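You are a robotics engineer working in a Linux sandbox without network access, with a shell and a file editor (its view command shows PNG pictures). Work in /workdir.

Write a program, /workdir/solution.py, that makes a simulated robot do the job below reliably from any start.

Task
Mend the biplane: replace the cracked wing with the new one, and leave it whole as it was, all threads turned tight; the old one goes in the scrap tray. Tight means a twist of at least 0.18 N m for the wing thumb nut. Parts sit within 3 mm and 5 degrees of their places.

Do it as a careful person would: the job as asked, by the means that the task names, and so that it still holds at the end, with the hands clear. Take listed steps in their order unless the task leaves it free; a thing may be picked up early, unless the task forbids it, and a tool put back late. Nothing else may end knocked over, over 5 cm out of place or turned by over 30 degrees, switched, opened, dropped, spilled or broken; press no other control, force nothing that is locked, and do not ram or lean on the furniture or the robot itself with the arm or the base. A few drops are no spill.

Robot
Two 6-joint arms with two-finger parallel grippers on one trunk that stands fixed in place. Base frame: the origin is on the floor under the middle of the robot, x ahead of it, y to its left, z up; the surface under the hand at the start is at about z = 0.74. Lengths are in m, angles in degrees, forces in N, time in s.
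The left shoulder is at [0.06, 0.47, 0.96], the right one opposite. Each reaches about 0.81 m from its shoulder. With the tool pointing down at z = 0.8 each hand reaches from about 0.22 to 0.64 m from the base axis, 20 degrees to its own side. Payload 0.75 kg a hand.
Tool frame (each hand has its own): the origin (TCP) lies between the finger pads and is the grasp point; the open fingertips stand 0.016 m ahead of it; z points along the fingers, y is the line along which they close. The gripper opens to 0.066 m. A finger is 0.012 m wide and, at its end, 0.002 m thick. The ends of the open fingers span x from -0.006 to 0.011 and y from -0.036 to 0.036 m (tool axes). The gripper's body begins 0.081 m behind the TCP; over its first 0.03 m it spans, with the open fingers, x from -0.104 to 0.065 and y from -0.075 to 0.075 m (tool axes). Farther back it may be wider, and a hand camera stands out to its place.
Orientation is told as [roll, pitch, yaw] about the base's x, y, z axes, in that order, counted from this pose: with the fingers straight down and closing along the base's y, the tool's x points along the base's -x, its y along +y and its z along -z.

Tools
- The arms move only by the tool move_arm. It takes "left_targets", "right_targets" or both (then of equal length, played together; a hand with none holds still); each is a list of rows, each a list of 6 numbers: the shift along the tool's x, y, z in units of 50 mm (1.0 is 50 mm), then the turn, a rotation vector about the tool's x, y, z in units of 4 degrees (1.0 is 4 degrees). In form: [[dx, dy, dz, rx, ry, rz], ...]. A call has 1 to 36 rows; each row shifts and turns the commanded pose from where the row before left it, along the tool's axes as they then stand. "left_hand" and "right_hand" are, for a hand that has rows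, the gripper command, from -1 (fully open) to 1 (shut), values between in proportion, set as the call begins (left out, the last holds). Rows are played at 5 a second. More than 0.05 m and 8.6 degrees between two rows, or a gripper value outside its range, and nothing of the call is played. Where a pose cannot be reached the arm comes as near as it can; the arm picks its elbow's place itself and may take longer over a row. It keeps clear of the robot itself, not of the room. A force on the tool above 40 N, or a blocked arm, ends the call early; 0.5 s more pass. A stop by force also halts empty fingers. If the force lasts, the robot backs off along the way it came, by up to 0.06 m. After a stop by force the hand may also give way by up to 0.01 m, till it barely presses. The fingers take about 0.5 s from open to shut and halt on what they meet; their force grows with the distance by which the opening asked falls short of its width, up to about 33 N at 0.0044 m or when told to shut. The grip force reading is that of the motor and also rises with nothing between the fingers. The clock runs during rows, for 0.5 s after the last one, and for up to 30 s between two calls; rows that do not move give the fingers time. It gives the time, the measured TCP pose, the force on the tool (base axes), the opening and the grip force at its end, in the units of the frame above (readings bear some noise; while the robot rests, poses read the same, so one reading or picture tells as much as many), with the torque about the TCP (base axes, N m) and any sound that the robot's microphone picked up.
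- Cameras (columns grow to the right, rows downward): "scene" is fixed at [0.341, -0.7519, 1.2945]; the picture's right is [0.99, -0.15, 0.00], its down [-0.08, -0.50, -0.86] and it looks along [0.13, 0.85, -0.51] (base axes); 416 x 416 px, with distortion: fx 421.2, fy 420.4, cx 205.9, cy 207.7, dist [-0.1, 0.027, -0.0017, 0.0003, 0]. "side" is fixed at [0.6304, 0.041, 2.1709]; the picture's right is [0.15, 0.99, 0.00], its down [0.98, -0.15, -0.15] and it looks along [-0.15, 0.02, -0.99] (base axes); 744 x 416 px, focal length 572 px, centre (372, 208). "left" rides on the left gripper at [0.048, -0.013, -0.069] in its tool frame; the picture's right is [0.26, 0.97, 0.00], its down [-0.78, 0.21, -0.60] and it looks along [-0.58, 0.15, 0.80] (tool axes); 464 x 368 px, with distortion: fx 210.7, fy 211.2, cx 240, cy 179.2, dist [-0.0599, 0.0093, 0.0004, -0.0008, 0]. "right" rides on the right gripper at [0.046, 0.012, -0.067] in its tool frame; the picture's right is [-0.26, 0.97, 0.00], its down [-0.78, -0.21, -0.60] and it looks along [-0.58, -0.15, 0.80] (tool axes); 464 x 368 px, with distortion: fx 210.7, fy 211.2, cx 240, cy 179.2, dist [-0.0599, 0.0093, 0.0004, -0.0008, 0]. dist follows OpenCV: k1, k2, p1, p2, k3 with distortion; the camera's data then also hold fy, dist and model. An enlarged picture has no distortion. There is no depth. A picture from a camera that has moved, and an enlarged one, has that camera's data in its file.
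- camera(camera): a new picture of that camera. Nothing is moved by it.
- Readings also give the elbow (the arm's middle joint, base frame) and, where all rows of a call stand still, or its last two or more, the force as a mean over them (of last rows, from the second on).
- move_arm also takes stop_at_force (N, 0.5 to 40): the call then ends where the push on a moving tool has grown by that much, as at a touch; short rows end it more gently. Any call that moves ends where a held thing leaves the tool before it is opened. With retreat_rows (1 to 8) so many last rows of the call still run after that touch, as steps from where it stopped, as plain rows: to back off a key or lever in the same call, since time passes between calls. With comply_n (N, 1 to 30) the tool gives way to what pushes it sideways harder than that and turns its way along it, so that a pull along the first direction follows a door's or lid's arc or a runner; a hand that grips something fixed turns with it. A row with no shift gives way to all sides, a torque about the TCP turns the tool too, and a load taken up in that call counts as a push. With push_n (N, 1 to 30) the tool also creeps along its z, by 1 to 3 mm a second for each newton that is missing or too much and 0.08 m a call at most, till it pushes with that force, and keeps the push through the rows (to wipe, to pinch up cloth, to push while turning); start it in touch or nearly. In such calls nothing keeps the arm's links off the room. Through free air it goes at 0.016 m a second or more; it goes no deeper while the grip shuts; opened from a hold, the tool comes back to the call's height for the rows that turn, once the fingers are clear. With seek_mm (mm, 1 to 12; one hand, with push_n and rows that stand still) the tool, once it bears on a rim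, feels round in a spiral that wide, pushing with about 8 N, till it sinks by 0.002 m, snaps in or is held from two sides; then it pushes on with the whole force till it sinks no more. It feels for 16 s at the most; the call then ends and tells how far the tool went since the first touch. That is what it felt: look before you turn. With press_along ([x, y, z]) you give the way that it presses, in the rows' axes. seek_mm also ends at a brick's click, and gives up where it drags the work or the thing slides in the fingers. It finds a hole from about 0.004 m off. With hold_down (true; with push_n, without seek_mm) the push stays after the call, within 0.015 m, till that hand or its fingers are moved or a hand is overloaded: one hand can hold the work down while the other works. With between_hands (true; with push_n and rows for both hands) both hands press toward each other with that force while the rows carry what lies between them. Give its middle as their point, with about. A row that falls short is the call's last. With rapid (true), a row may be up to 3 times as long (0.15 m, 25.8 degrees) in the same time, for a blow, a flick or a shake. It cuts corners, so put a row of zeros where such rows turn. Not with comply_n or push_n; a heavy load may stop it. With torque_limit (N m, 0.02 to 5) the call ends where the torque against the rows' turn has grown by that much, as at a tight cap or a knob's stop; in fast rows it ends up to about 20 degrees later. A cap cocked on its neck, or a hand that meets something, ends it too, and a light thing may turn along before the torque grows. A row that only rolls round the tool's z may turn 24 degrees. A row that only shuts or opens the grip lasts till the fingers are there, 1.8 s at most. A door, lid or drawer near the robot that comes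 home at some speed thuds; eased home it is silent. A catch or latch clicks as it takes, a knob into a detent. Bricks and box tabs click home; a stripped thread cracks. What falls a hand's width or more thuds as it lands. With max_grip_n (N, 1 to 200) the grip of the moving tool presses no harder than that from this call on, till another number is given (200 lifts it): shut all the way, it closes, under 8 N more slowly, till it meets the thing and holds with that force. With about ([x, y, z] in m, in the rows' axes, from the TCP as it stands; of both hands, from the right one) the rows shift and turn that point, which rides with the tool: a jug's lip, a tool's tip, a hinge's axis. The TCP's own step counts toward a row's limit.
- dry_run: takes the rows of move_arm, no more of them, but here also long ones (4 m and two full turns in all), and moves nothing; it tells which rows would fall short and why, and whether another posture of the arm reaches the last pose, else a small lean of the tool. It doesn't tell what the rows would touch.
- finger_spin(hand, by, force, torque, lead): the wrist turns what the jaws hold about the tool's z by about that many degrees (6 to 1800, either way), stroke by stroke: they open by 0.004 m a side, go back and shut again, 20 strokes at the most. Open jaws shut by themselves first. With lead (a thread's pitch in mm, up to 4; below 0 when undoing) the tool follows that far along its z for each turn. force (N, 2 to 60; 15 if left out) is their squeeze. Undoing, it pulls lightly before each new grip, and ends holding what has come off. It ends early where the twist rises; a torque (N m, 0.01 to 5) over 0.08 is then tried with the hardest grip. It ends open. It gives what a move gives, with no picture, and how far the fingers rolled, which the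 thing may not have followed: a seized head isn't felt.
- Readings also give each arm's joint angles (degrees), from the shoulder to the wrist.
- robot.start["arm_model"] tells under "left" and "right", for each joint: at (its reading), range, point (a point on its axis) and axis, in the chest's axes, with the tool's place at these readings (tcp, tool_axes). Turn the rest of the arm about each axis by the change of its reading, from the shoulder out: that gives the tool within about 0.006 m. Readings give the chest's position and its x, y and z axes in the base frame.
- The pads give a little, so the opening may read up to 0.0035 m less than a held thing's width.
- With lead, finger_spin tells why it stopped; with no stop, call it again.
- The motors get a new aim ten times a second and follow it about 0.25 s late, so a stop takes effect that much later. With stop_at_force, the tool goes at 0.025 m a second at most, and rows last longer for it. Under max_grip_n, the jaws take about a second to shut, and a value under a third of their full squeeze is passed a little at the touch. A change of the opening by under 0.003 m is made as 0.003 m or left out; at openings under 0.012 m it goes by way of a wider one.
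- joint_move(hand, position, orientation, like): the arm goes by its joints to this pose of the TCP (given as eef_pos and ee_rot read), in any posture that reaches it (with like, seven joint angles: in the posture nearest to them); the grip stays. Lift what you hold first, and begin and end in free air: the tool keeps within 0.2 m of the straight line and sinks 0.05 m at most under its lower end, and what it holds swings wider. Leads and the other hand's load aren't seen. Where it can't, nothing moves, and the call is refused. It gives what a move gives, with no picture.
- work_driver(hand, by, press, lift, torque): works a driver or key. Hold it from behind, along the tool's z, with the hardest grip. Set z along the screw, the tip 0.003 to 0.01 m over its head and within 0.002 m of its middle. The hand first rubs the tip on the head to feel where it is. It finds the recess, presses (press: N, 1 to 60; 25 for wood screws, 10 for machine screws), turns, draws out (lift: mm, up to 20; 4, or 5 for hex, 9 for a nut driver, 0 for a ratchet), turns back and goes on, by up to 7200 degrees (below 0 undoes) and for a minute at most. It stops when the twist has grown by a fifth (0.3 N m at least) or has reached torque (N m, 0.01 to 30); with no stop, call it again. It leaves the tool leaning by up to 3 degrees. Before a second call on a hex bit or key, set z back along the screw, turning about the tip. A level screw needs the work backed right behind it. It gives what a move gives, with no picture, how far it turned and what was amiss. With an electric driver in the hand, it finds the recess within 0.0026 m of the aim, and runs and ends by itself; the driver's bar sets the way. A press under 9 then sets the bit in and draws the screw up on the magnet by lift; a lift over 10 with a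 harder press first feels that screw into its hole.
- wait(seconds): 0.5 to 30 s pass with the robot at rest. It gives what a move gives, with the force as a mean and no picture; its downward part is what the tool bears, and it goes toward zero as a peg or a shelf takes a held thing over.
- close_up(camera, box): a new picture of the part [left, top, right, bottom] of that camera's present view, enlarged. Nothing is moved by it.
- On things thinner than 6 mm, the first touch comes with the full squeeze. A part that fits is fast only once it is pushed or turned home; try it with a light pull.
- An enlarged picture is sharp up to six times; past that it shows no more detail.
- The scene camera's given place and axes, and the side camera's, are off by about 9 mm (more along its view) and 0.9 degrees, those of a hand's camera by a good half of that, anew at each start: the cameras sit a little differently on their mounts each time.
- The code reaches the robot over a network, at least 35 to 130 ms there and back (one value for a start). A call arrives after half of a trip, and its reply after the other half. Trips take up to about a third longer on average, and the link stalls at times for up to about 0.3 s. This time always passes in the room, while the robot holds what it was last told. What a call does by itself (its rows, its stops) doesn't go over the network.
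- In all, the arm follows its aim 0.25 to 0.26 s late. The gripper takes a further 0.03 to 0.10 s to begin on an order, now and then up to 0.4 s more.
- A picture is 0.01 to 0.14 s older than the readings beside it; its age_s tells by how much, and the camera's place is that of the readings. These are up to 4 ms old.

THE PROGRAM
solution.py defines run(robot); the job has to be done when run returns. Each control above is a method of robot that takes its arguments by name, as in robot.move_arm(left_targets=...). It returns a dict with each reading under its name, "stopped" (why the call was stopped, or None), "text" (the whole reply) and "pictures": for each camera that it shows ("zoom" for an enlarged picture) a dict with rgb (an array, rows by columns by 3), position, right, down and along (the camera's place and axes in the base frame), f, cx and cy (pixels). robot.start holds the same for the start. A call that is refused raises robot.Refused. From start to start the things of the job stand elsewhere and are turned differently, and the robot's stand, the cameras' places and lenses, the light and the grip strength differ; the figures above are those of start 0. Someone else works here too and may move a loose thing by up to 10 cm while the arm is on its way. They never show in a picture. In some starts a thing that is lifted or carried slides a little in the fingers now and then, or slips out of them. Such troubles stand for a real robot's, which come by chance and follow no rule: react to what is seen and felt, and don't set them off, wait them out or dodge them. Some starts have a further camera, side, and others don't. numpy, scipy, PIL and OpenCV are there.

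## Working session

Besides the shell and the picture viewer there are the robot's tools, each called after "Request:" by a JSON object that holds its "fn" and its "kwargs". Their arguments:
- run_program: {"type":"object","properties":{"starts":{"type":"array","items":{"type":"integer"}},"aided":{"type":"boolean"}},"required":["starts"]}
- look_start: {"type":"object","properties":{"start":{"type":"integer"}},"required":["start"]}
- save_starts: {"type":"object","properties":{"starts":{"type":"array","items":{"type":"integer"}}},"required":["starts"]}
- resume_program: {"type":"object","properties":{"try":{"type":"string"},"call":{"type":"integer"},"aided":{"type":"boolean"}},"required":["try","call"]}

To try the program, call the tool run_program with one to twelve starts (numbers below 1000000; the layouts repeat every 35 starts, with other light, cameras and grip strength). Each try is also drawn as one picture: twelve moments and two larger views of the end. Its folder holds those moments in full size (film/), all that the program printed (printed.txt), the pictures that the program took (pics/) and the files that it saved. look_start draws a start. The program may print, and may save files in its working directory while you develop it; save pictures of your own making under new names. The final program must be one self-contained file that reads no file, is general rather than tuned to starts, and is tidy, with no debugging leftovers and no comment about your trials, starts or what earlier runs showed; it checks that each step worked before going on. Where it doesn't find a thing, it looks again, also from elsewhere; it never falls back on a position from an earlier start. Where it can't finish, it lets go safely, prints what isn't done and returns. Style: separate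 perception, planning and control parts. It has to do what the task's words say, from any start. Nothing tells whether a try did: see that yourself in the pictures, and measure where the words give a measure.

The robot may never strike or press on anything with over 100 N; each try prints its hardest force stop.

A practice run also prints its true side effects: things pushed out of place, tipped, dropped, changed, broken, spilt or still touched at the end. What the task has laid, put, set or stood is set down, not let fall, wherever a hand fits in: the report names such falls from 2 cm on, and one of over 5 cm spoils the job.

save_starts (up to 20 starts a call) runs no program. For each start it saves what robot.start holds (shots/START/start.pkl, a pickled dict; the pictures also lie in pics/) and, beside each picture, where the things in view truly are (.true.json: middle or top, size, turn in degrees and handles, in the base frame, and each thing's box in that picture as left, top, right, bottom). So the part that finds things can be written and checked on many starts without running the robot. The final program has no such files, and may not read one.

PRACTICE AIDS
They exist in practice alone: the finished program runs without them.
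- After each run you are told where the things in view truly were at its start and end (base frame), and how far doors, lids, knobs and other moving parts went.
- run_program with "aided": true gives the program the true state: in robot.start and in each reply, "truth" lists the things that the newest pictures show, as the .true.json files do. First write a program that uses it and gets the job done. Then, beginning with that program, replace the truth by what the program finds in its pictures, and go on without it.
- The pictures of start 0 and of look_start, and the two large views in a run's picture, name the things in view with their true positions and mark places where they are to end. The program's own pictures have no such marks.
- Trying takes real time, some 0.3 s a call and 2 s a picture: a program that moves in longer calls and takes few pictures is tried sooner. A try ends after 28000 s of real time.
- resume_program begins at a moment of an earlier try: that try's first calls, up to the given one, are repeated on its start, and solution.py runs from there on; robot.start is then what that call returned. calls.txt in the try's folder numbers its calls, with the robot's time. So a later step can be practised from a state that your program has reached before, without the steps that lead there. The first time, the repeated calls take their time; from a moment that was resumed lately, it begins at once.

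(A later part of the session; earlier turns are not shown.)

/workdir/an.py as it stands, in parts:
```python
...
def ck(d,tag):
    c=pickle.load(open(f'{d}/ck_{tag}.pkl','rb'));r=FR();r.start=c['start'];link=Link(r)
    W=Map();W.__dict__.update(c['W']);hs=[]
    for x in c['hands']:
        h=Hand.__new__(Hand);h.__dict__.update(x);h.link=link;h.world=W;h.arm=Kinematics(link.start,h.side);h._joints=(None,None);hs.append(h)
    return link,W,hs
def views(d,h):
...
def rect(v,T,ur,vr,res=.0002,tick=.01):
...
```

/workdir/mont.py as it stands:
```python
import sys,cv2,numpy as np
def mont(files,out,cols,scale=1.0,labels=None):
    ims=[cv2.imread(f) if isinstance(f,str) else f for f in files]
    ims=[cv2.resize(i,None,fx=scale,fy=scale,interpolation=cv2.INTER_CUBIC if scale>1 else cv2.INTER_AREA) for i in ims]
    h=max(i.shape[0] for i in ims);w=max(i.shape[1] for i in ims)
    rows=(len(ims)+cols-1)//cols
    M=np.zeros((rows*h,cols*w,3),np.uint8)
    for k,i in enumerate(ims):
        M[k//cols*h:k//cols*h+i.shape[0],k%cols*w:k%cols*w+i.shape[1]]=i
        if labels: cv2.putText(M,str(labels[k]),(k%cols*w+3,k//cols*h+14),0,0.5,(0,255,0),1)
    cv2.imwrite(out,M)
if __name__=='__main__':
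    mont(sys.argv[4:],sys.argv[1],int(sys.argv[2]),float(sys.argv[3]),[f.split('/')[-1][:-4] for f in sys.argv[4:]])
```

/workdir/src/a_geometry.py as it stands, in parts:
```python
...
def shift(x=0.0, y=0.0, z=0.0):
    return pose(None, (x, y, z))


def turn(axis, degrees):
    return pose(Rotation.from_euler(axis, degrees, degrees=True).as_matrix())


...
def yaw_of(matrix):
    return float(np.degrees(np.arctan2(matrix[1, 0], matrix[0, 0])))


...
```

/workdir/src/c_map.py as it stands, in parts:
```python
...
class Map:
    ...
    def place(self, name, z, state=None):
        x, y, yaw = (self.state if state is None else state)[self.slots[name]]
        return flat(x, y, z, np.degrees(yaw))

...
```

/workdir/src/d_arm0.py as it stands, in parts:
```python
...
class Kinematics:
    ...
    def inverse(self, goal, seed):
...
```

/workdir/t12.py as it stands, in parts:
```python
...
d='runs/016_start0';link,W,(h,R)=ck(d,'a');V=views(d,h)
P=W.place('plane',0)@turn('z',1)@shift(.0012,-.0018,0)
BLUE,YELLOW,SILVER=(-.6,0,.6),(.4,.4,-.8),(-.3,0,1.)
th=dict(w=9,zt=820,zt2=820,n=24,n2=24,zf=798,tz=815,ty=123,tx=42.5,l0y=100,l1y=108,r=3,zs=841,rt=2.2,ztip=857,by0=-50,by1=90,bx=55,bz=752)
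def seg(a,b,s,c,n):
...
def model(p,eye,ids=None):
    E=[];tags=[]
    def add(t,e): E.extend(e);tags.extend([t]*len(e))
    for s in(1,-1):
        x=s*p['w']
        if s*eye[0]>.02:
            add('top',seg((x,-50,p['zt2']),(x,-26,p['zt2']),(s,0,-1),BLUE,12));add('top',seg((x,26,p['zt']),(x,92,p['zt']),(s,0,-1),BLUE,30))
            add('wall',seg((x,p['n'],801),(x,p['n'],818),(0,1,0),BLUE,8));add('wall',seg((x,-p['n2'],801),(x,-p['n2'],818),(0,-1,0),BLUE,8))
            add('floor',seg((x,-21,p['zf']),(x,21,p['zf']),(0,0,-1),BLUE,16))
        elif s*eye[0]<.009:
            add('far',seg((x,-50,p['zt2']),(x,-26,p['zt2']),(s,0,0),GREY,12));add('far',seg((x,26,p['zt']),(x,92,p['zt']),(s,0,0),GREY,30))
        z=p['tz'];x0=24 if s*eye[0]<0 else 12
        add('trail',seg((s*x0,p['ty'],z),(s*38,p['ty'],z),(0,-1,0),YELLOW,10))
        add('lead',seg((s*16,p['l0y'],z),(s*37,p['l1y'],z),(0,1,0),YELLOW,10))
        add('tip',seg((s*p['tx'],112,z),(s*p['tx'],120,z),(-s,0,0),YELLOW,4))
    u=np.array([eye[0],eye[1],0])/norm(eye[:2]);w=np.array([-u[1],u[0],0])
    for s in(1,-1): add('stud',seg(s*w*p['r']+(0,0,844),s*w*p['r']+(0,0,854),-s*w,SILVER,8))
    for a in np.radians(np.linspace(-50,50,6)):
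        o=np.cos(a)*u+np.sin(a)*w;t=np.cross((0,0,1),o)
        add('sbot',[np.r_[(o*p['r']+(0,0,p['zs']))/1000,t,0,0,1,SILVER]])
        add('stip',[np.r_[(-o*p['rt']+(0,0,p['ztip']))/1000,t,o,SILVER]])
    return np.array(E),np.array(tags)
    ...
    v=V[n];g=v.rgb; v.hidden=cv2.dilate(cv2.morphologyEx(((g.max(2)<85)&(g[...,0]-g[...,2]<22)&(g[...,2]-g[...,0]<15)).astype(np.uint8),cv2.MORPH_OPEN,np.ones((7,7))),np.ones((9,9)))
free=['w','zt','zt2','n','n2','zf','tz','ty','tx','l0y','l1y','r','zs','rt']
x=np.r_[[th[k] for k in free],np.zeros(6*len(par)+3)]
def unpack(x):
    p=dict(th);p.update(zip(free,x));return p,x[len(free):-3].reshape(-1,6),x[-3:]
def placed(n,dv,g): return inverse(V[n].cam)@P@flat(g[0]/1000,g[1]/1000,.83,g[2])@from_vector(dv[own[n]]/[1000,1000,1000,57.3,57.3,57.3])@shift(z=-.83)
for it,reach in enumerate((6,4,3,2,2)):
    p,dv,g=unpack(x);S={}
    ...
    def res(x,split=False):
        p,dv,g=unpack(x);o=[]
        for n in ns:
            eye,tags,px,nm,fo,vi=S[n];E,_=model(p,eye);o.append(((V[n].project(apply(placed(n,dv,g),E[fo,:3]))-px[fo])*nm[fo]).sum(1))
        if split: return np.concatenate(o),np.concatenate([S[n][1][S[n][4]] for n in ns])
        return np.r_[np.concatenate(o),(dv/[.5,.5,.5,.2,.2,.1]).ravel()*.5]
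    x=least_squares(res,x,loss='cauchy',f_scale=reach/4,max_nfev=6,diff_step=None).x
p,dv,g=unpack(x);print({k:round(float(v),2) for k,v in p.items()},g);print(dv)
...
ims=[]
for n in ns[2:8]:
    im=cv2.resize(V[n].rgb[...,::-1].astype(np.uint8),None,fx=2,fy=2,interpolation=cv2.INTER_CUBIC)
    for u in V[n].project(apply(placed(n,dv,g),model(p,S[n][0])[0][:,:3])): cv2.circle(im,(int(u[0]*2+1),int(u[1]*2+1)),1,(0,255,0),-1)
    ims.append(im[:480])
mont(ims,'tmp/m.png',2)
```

View /workdir/tmp/m.png

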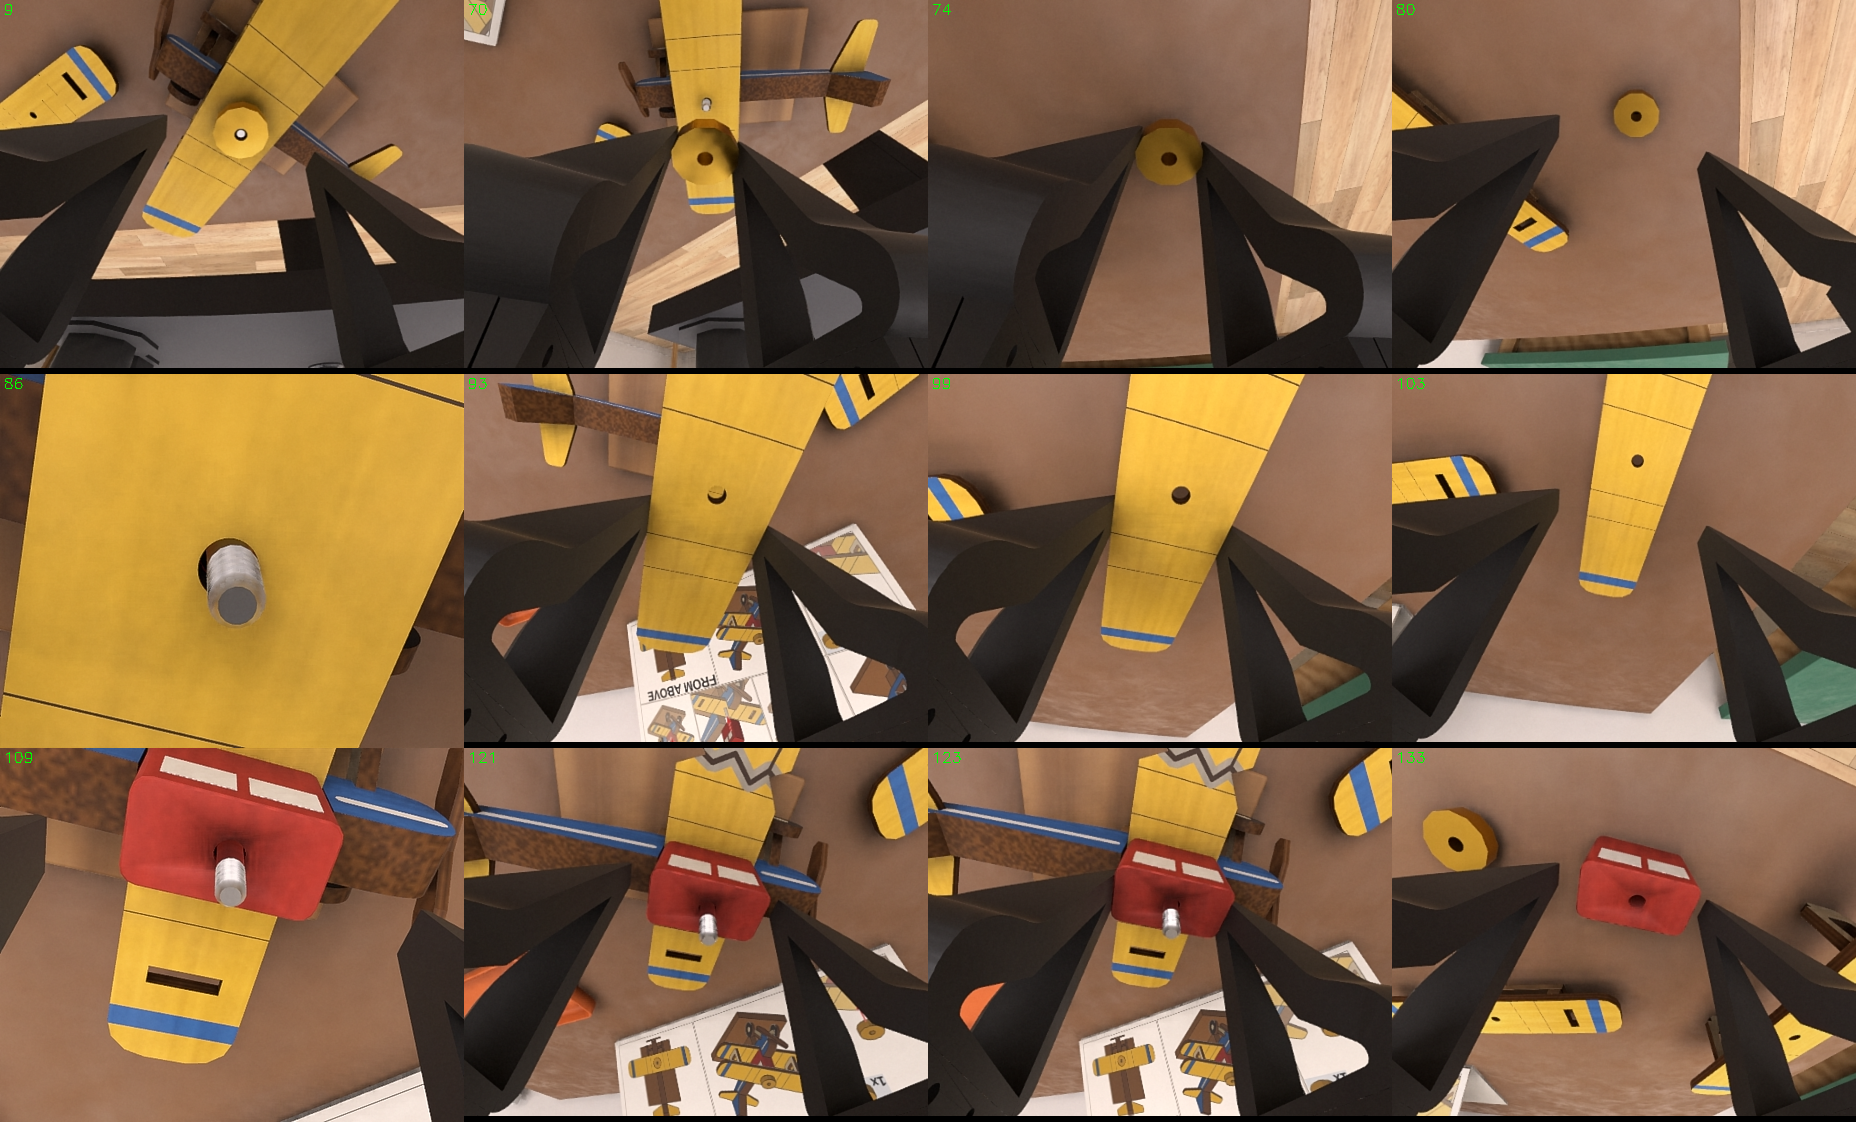

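View /workdir/tmp/m2.png

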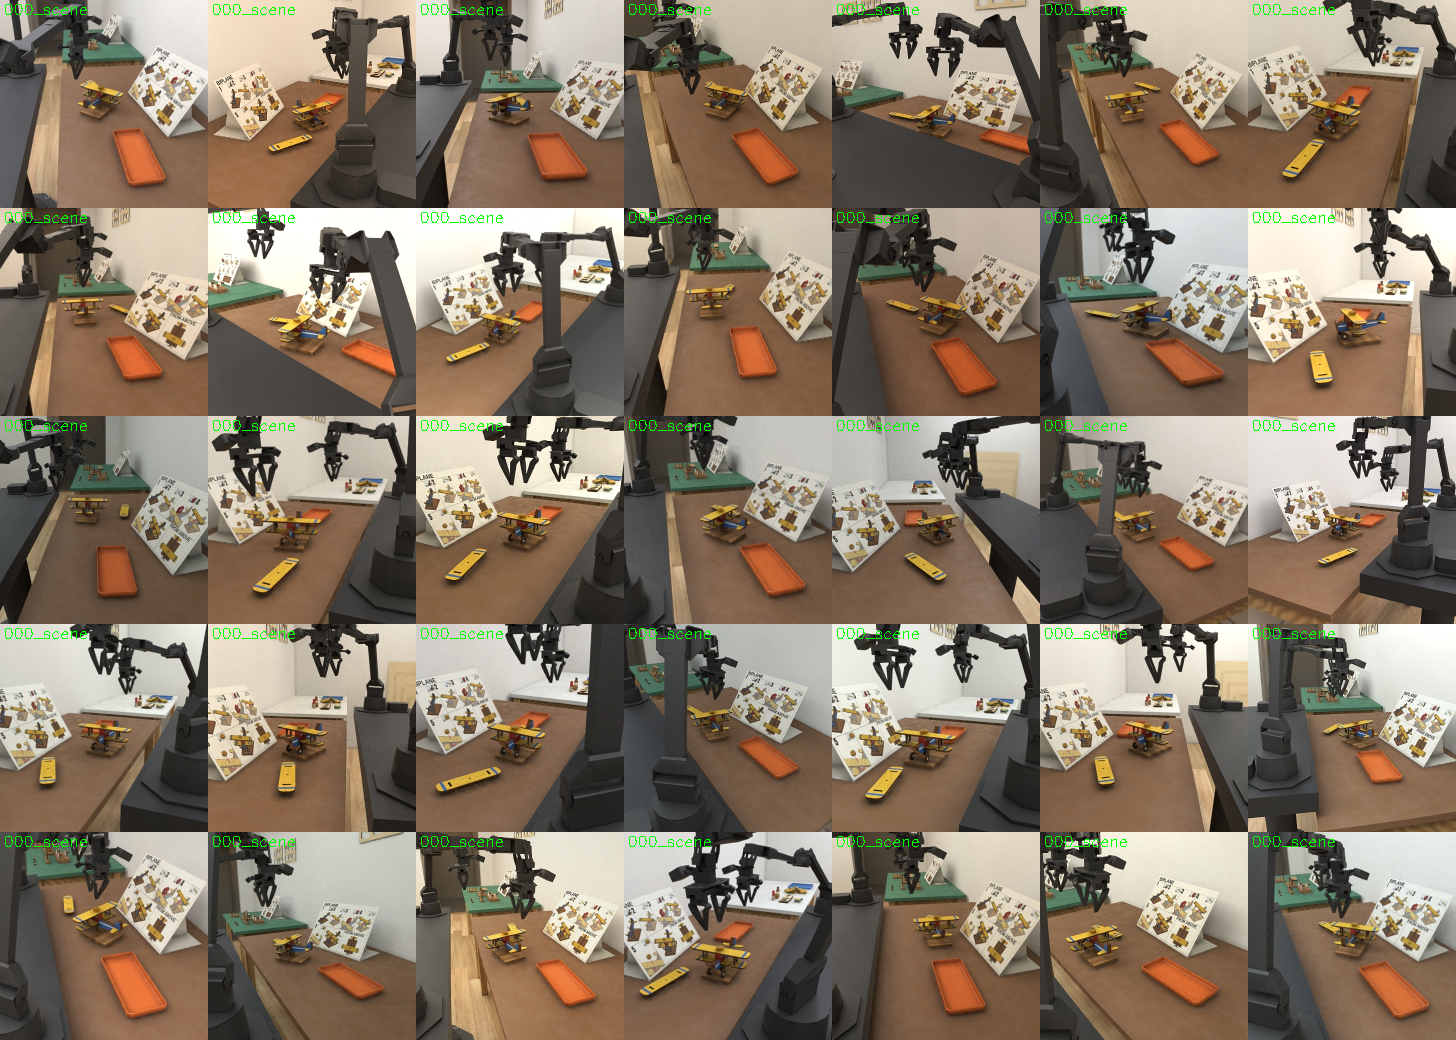

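```bash
cd /workdir && cat > t13.py <<'E'
from an import *
d='runs/016_start0';link,W,(h,R)=ck(d,'a');V=views(d,h)
ns=[173,177,181,185,189,193]
mont([V[n].rgb[...,::-1].astype(np.uint8) for n in ns],'tmp/m.png',3,labels=ns)
v=V[177];print(v.centre,v.rgb.shape)
E
python3 t13.py; tail -30 runs/016_start0/out.txt | cut -c1-220; tail -5 runs/016_start0/printed.txt; ls runs/016_start0 | head -20
```

```text
[231.1 282.8] (374, 464, 3)
161 go  t 208.4 miss [-2.53  4.23 -9.03  0.22  0.87  0.16] F [-0.8, -1.5, 7.2] w 0.0448  
163 go down t 210.6 miss [-11.84   3.59 -19.57   0.17   2.57   0.07] F [0.1, -0.3, 15.8] w 0.0448  
167 go  t 213.1 miss [-2.53  4.52  4.35  0.43 -0.03  0.22] F [10.1, 1.5, -2.1] w 0.0657  
169 go  t 215.1 miss [-1.1   1.46  2.37  0.56 -0.14  0.02] F [2.5, 0.9, -1.6] w 0.0657  
   truth [('cracked wing', [0.547, 0.525, 0.743], -169.0, 0), ('biplane fuselage', [0.453, 0.127, 0.799], 143.0, 0)]
170 go  t 218.9 miss [ 1.21  2.03 -3.11 -0.18  0.29  0.19] F [7.1, -5.0, 2.2] w 0.0657  
171 go  t 220.3 miss [ 0.68  0.66 -1.14 -0.29  0.11  0.25] F [2.1, -1.6, -0.4] w 0.0657  
174 go  t 221.6 miss [-0.69 -0.52 -0.53 -0.23  0.19  0.05] F [0.3, 0.1, -1.0] w 0.0657  
175 go  t 222.9 miss [-0.63 -0.79 -1.7  -0.1   0.34  0.1 ] F [0.3, -0.1, 0.3] w 0.0657  
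178 go  t 224.4 miss [-1.24 -0.53  0.01 -0.04  0.3  -0.01] F [7.9, -7.0, 2.4] w 0.0657  
179 go  t 225.8 miss [-1.6  -0.52  0.38 -0.23  0.19  0.04] F [4.8, -4.4, 0.1] w 0.0657  
182 go  t 228.1 miss [ 0.32 -0.55  2.36 -0.32 -0.19 -0.09] F [2.9, -0.7, 0.0] w 0.0657  
183 go  t 229.2 miss [-0.74 -0.13 -0.71 -0.26  0.11 -0.05] F [-5.5, 3.7, -0.6] w 0.0657  
186 go  t 231.7 miss [ 0.78 -1.09  1.92 -0.34  0.09  0.02] F [-4.4, 3.4, -2.9] w 0.0657  
187 go  t 232.9 miss [-0.18 -0.57 -1.16 -0.29  0.3   0.27] F [0.9, -1.5, -0.3] w 0.0657  
190 go  t 235.2 miss [ 0.47 -1.2   0.81 -0.39  0.01  0.16] F [-5.9, 4.8, -3.0] w 0.0657  
191 go  t 236.6 miss [ 0.12 -1.07 -1.84 -0.23  0.34  0.02] F [-1.4, -0.1, 0.4] w 0.0657  
Traceback (most recent call last):
  File "solution.py", line 634, in run
    try: experiment(robot)
         ~~~~~~~~~~^^^^^^^
  File "solution.py", line 713, in experiment
    go(h,shift(z=.03)@at(*a));go(h,at(*a));link.picture('left');link.picture('left',(150,70,330,214))
    ~~^^^^^^^^^^^^^^^^^^^^^^^
  File "solution.py", line 650, in go
    r=h.move(g,**k); say(len(LOG),'go',tag,'t',r['time'],'miss',h.miss(g)*MM,'F',h.reading('ft_force'),'w',h.reading('width'),r['stopped'] or '', 'REACH' if 'out of reach' in r['text'] else ''); return r
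  File "solution.py", line 540, in move
    raise Setback(f"the {self.side} hand does not reach {goal[:3, 3].round(3)}")
<run_path>.Setback: the left hand does not reach [0.47 0.15 0.91]

EXC
calls.txt
ck_a.pkl
film
film.png
log.pkl
out.txt
pics
printed.txt
solution.py
```

View /workdir/tmp/m.png

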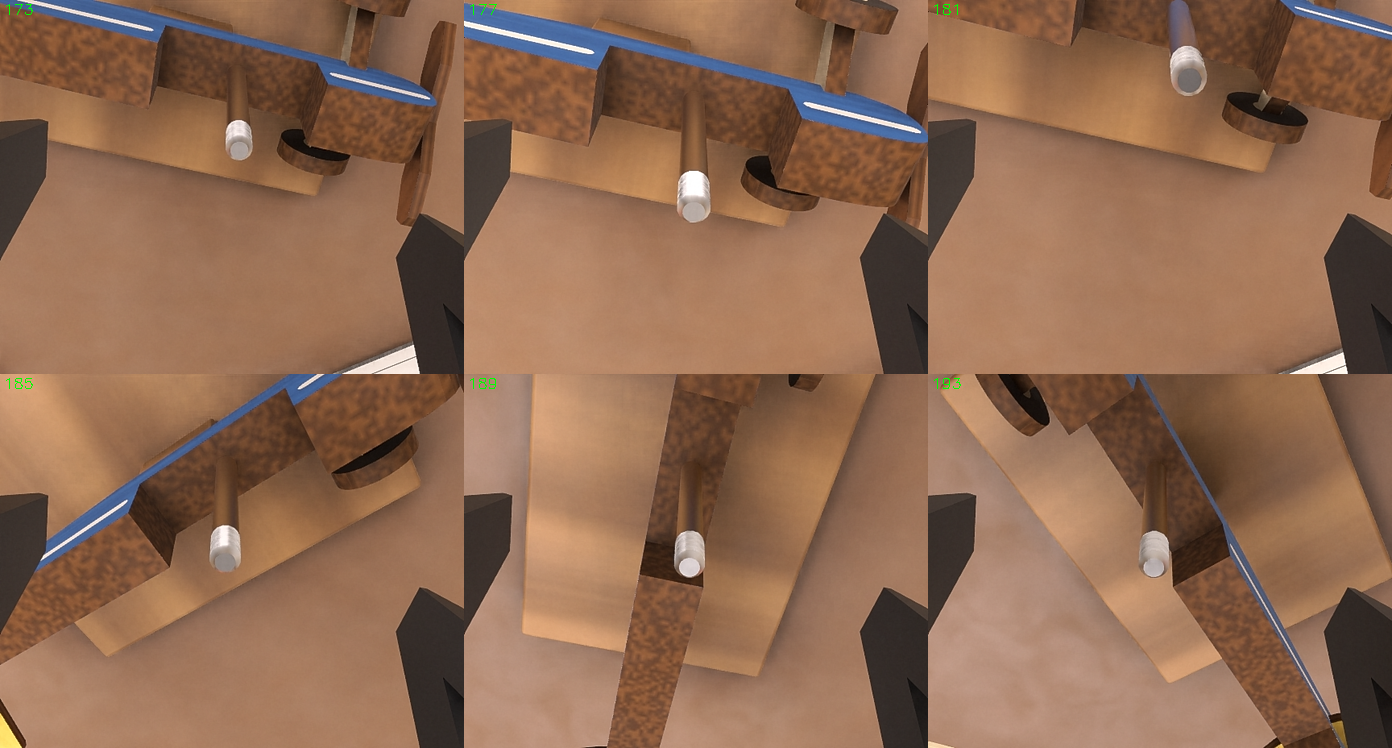

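```bash
cd /workdir && cat > t13.py <<'E'
from an import *
d='runs/016_start0';link,W,(h,R)=ck(d,'a');V=views(d,h)
P=W.place('plane',0)@turn('z',1)
print(P[:3,3],yaw_of(P))
ims=[]
for n in (172,176,184,188,192):
    ims.append(rect(V[n],inverse(V[n].cam)@P@shift(z=.820)@turn('z',-90),(-.14,.08),(-.03,.03),res=.00015))
cv2.imwrite('tmp/m.png',np.vstack(ims[:4]))
E
python3 t13.py
```

```text
[0.47 0.15 0.  ] 142.63833090075653
```

View /workdir/tmp/m.png

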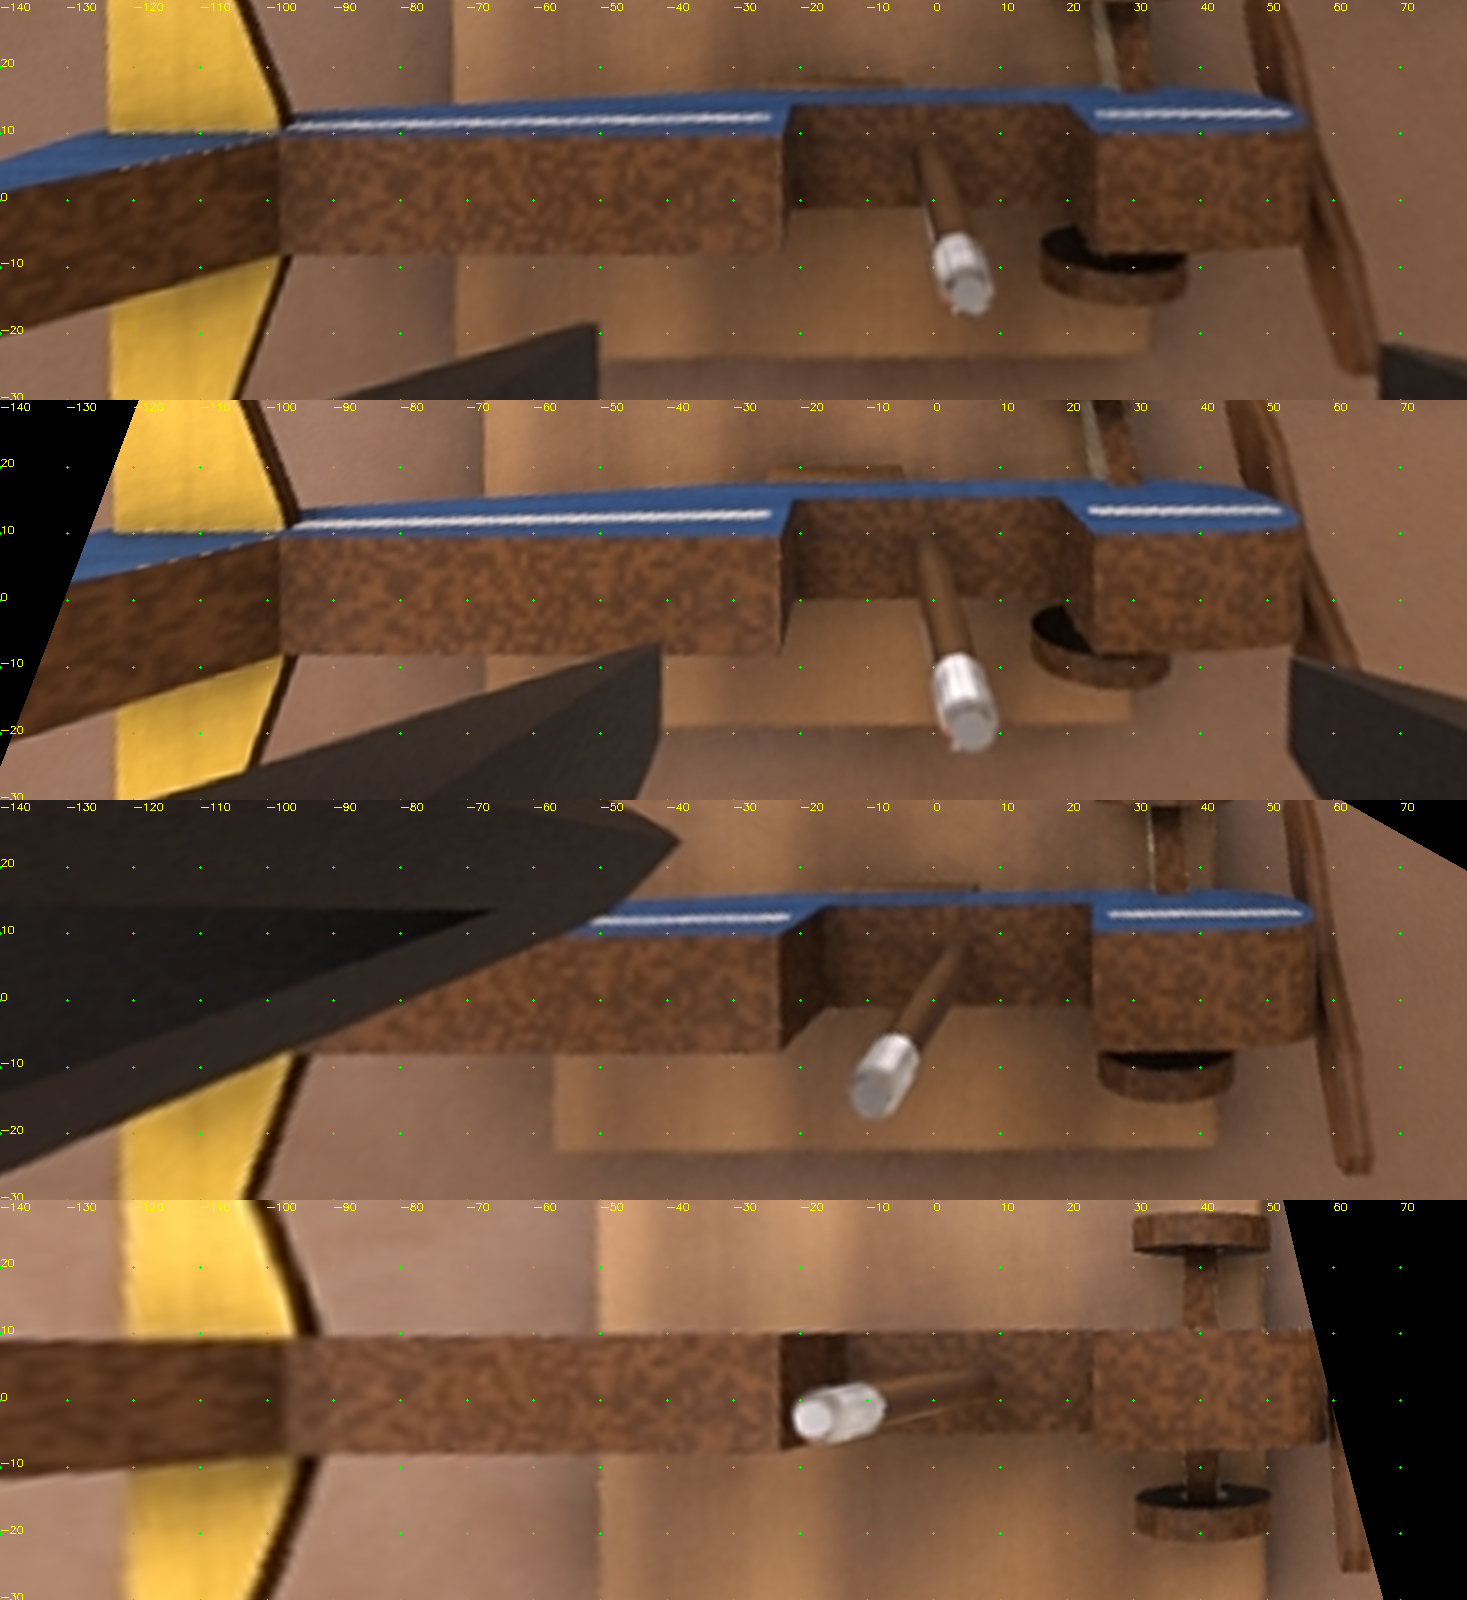

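```bash
cd /workdir && python3 - <<'E'
s=open('t12.py').read()
s=s.replace("shift(.0012,-.0018,0)","shift(.001,-.0005,0)").replace("n=24,n2=24","n=23.5,n2=23.5").replace("tz=815,ty=123,tx=42.5,l0y=100,l1y=108,r=3,zs=841","tz=817,ty=126,tx=42.5,l0y=101.5,l1y=109.5,r=3,zs=845")
s=s.replace("(0,0,844),s*w*p['r']+(0,0,854)","(0,0,847),s*w*p['r']+(0,0,854)")
s=s.replace("    x=least_squares(res,x,loss='cauchy',f_scale=reach/4,max_nfev=6,diff_step=None).x","""    r=res(x);J=np.stack([(res(x+1e-3*e)-r)/1e-3 for e in np.eye(len(x))],1);x0=x
    for k in range(5):
        rr=r+J@(x-x0);w=1/(1+(rr/(reach/4))**2)**2;w[-dv.size:]=1
        x=x-np.linalg.solve(J.T@(J*w[:,None])+1e-3*np.eye(len(x)),J.T@(w*rr))""")
s=s.replace("enumerate((6,4,3,2,2))","enumerate((6,4,3,2,2))").replace("for n in ns[2:8]:","for n in ns[2:4]+ns[6:8]+ns[10:12]:").replace("im[:480]","im[:560]")
open('t12.py','w').write(s)
E
time python3 t12.py
```

```text
{'w': 8.83, 'zt': 820.99, 'zt2': 820.97, 'n': 23.38, 'n2': 23.31, 'zf': 799.33, 'tz': 816.62, 'ty': 126.68, 'tx': 43.41, 'l0y': 102.31, 'l1y': 110.13, 'r': 3.01, 'zs': 848.17, 'rt': 2.94, 'ztip': 857.0, 'by0': -50.0, 'by1': 90.0, 'bx': 55.0, 'bz': 752.0} [ 0.4  -0.31  0.46]
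[[ 0.14  0.09  0.48 -0.05 -0.1  -0.03]
 [-0.06  0.39 -0.15 -0.03 -0.01 -0.05]
 [-0.11 -0.02  0.11 -0.21 -0.01  0.01]
 [ 0.02  0.24 -0.28 -0.02  0.02  0.02]
 [-0.02 -0.12 -0.1  -0.1   0.09 -0.01]
 [ 0.04 -0.58 -0.46  0.02  0.05  0.06]]
far 311 0.03 0.29
floor 132 0.07 0.17
lead 80 0.0 0.06
sbot 69 -0.01 0.12
stip 66 -0.07 0.18
stud 175 -0.01 0.12
tip 15 -0.01 0.26
top 263 0.02 0.11
trail 69 0.01 0.04
wall 128 0.03 0.13
real	0m17.751s
user	0m18.003s
sys	0m0.229s
```

View /workdir/tmp/m.png

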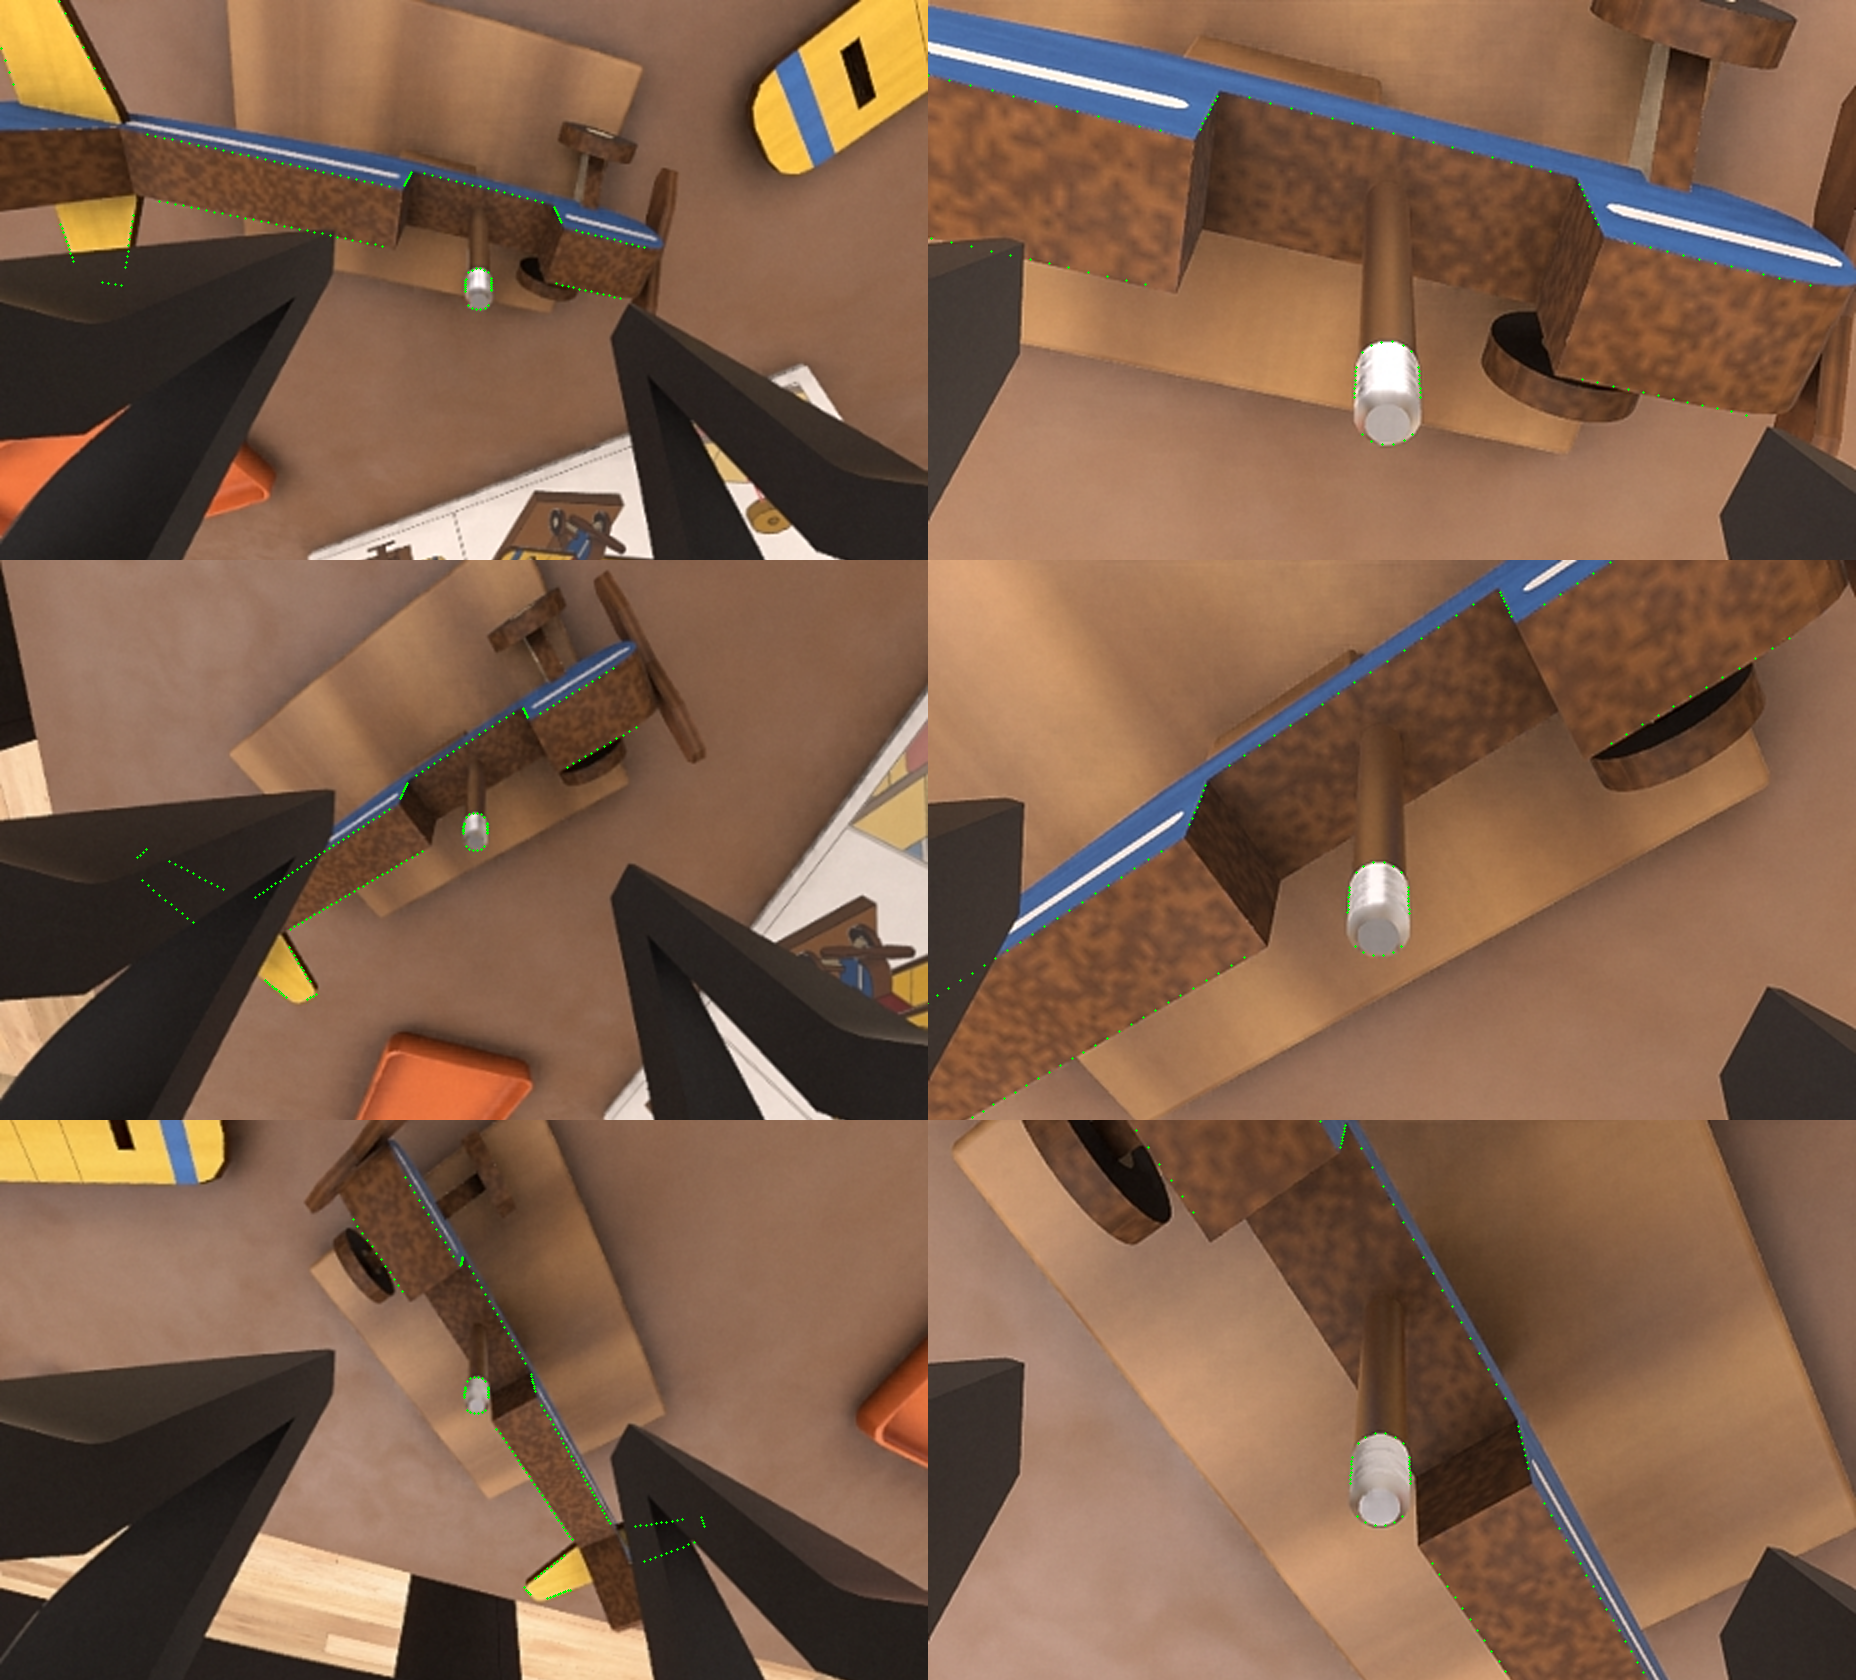

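```bash
cd /workdir && python3 - <<'E'
s=open('t12.py').read()
s=s.replace("free=['w','zt','zt2','n','n2','zf',","free=['w','zt','zt2','n','n2',").replace("np.zeros(6*len(par)+3)","np.zeros(6*len(par)+4)").replace("x[len(free):-3].reshape(-1,6),x[-3:]","x[len(free):-4].reshape(-1,6),x[-4:]").replace("g[1]/1000,.83,g[2]","g[1]/1000,.83+g[3]/1000,g[2]").replace("rt=2.2,ztip=857","rt=3,ztip=856").replace("'zs','rt']","'zs','ztip']")
open('t12.py','w').write(s)
E
python3 t12.py | head -1
cat > t13.py <<'E'
from an import *
import glob
fs=sorted(glob.glob('runs/016_start0/pics/*scene.png'));print(fs)
d='runs/016_start0';link,W,(h,R)=ck(d,'a');V=views(d,h)
ims=[cv2.resize(V[n].rgb[...,::-1].astype(np.uint8)[y:y+184,x:x+232],None,fx=3,fy=3,interpolation=cv2.INTER_CUBIC) for n,x,y in((133,232,130),(135,232,100),(125,232,100),(129,232,150))]
mont(ims,'tmp/m.png',2)
E
python3 t13.py
```

```text
{'w': 8.88, 'zt': 819.76, 'zt2': 819.73, 'n': 23.51, 'n2': 23.39, 'zf': 798.0, 'tz': 815.57, 'ty': 127.13, 'tx': 43.5, 'l0y': 102.68, 'l1y': 110.45, 'r': 3.03, 'zs': 847.03, 'rt': 3.0, 'ztip': 855.77, 'by0': -50.0, 'by1': 90.0, 'bx': 55.0, 'bz': 752.0} [ 0.3  -0.25  0.46  0.58]
['runs/016_start0/pics/000_scene.png', 'runs/016_start0/pics/088_scene.png', 'runs/016_start0/pics/114_scene.png', 'runs/016_start0/pics/150_scene.png', 'runs/016_start0/pics/186_scene.png']
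```

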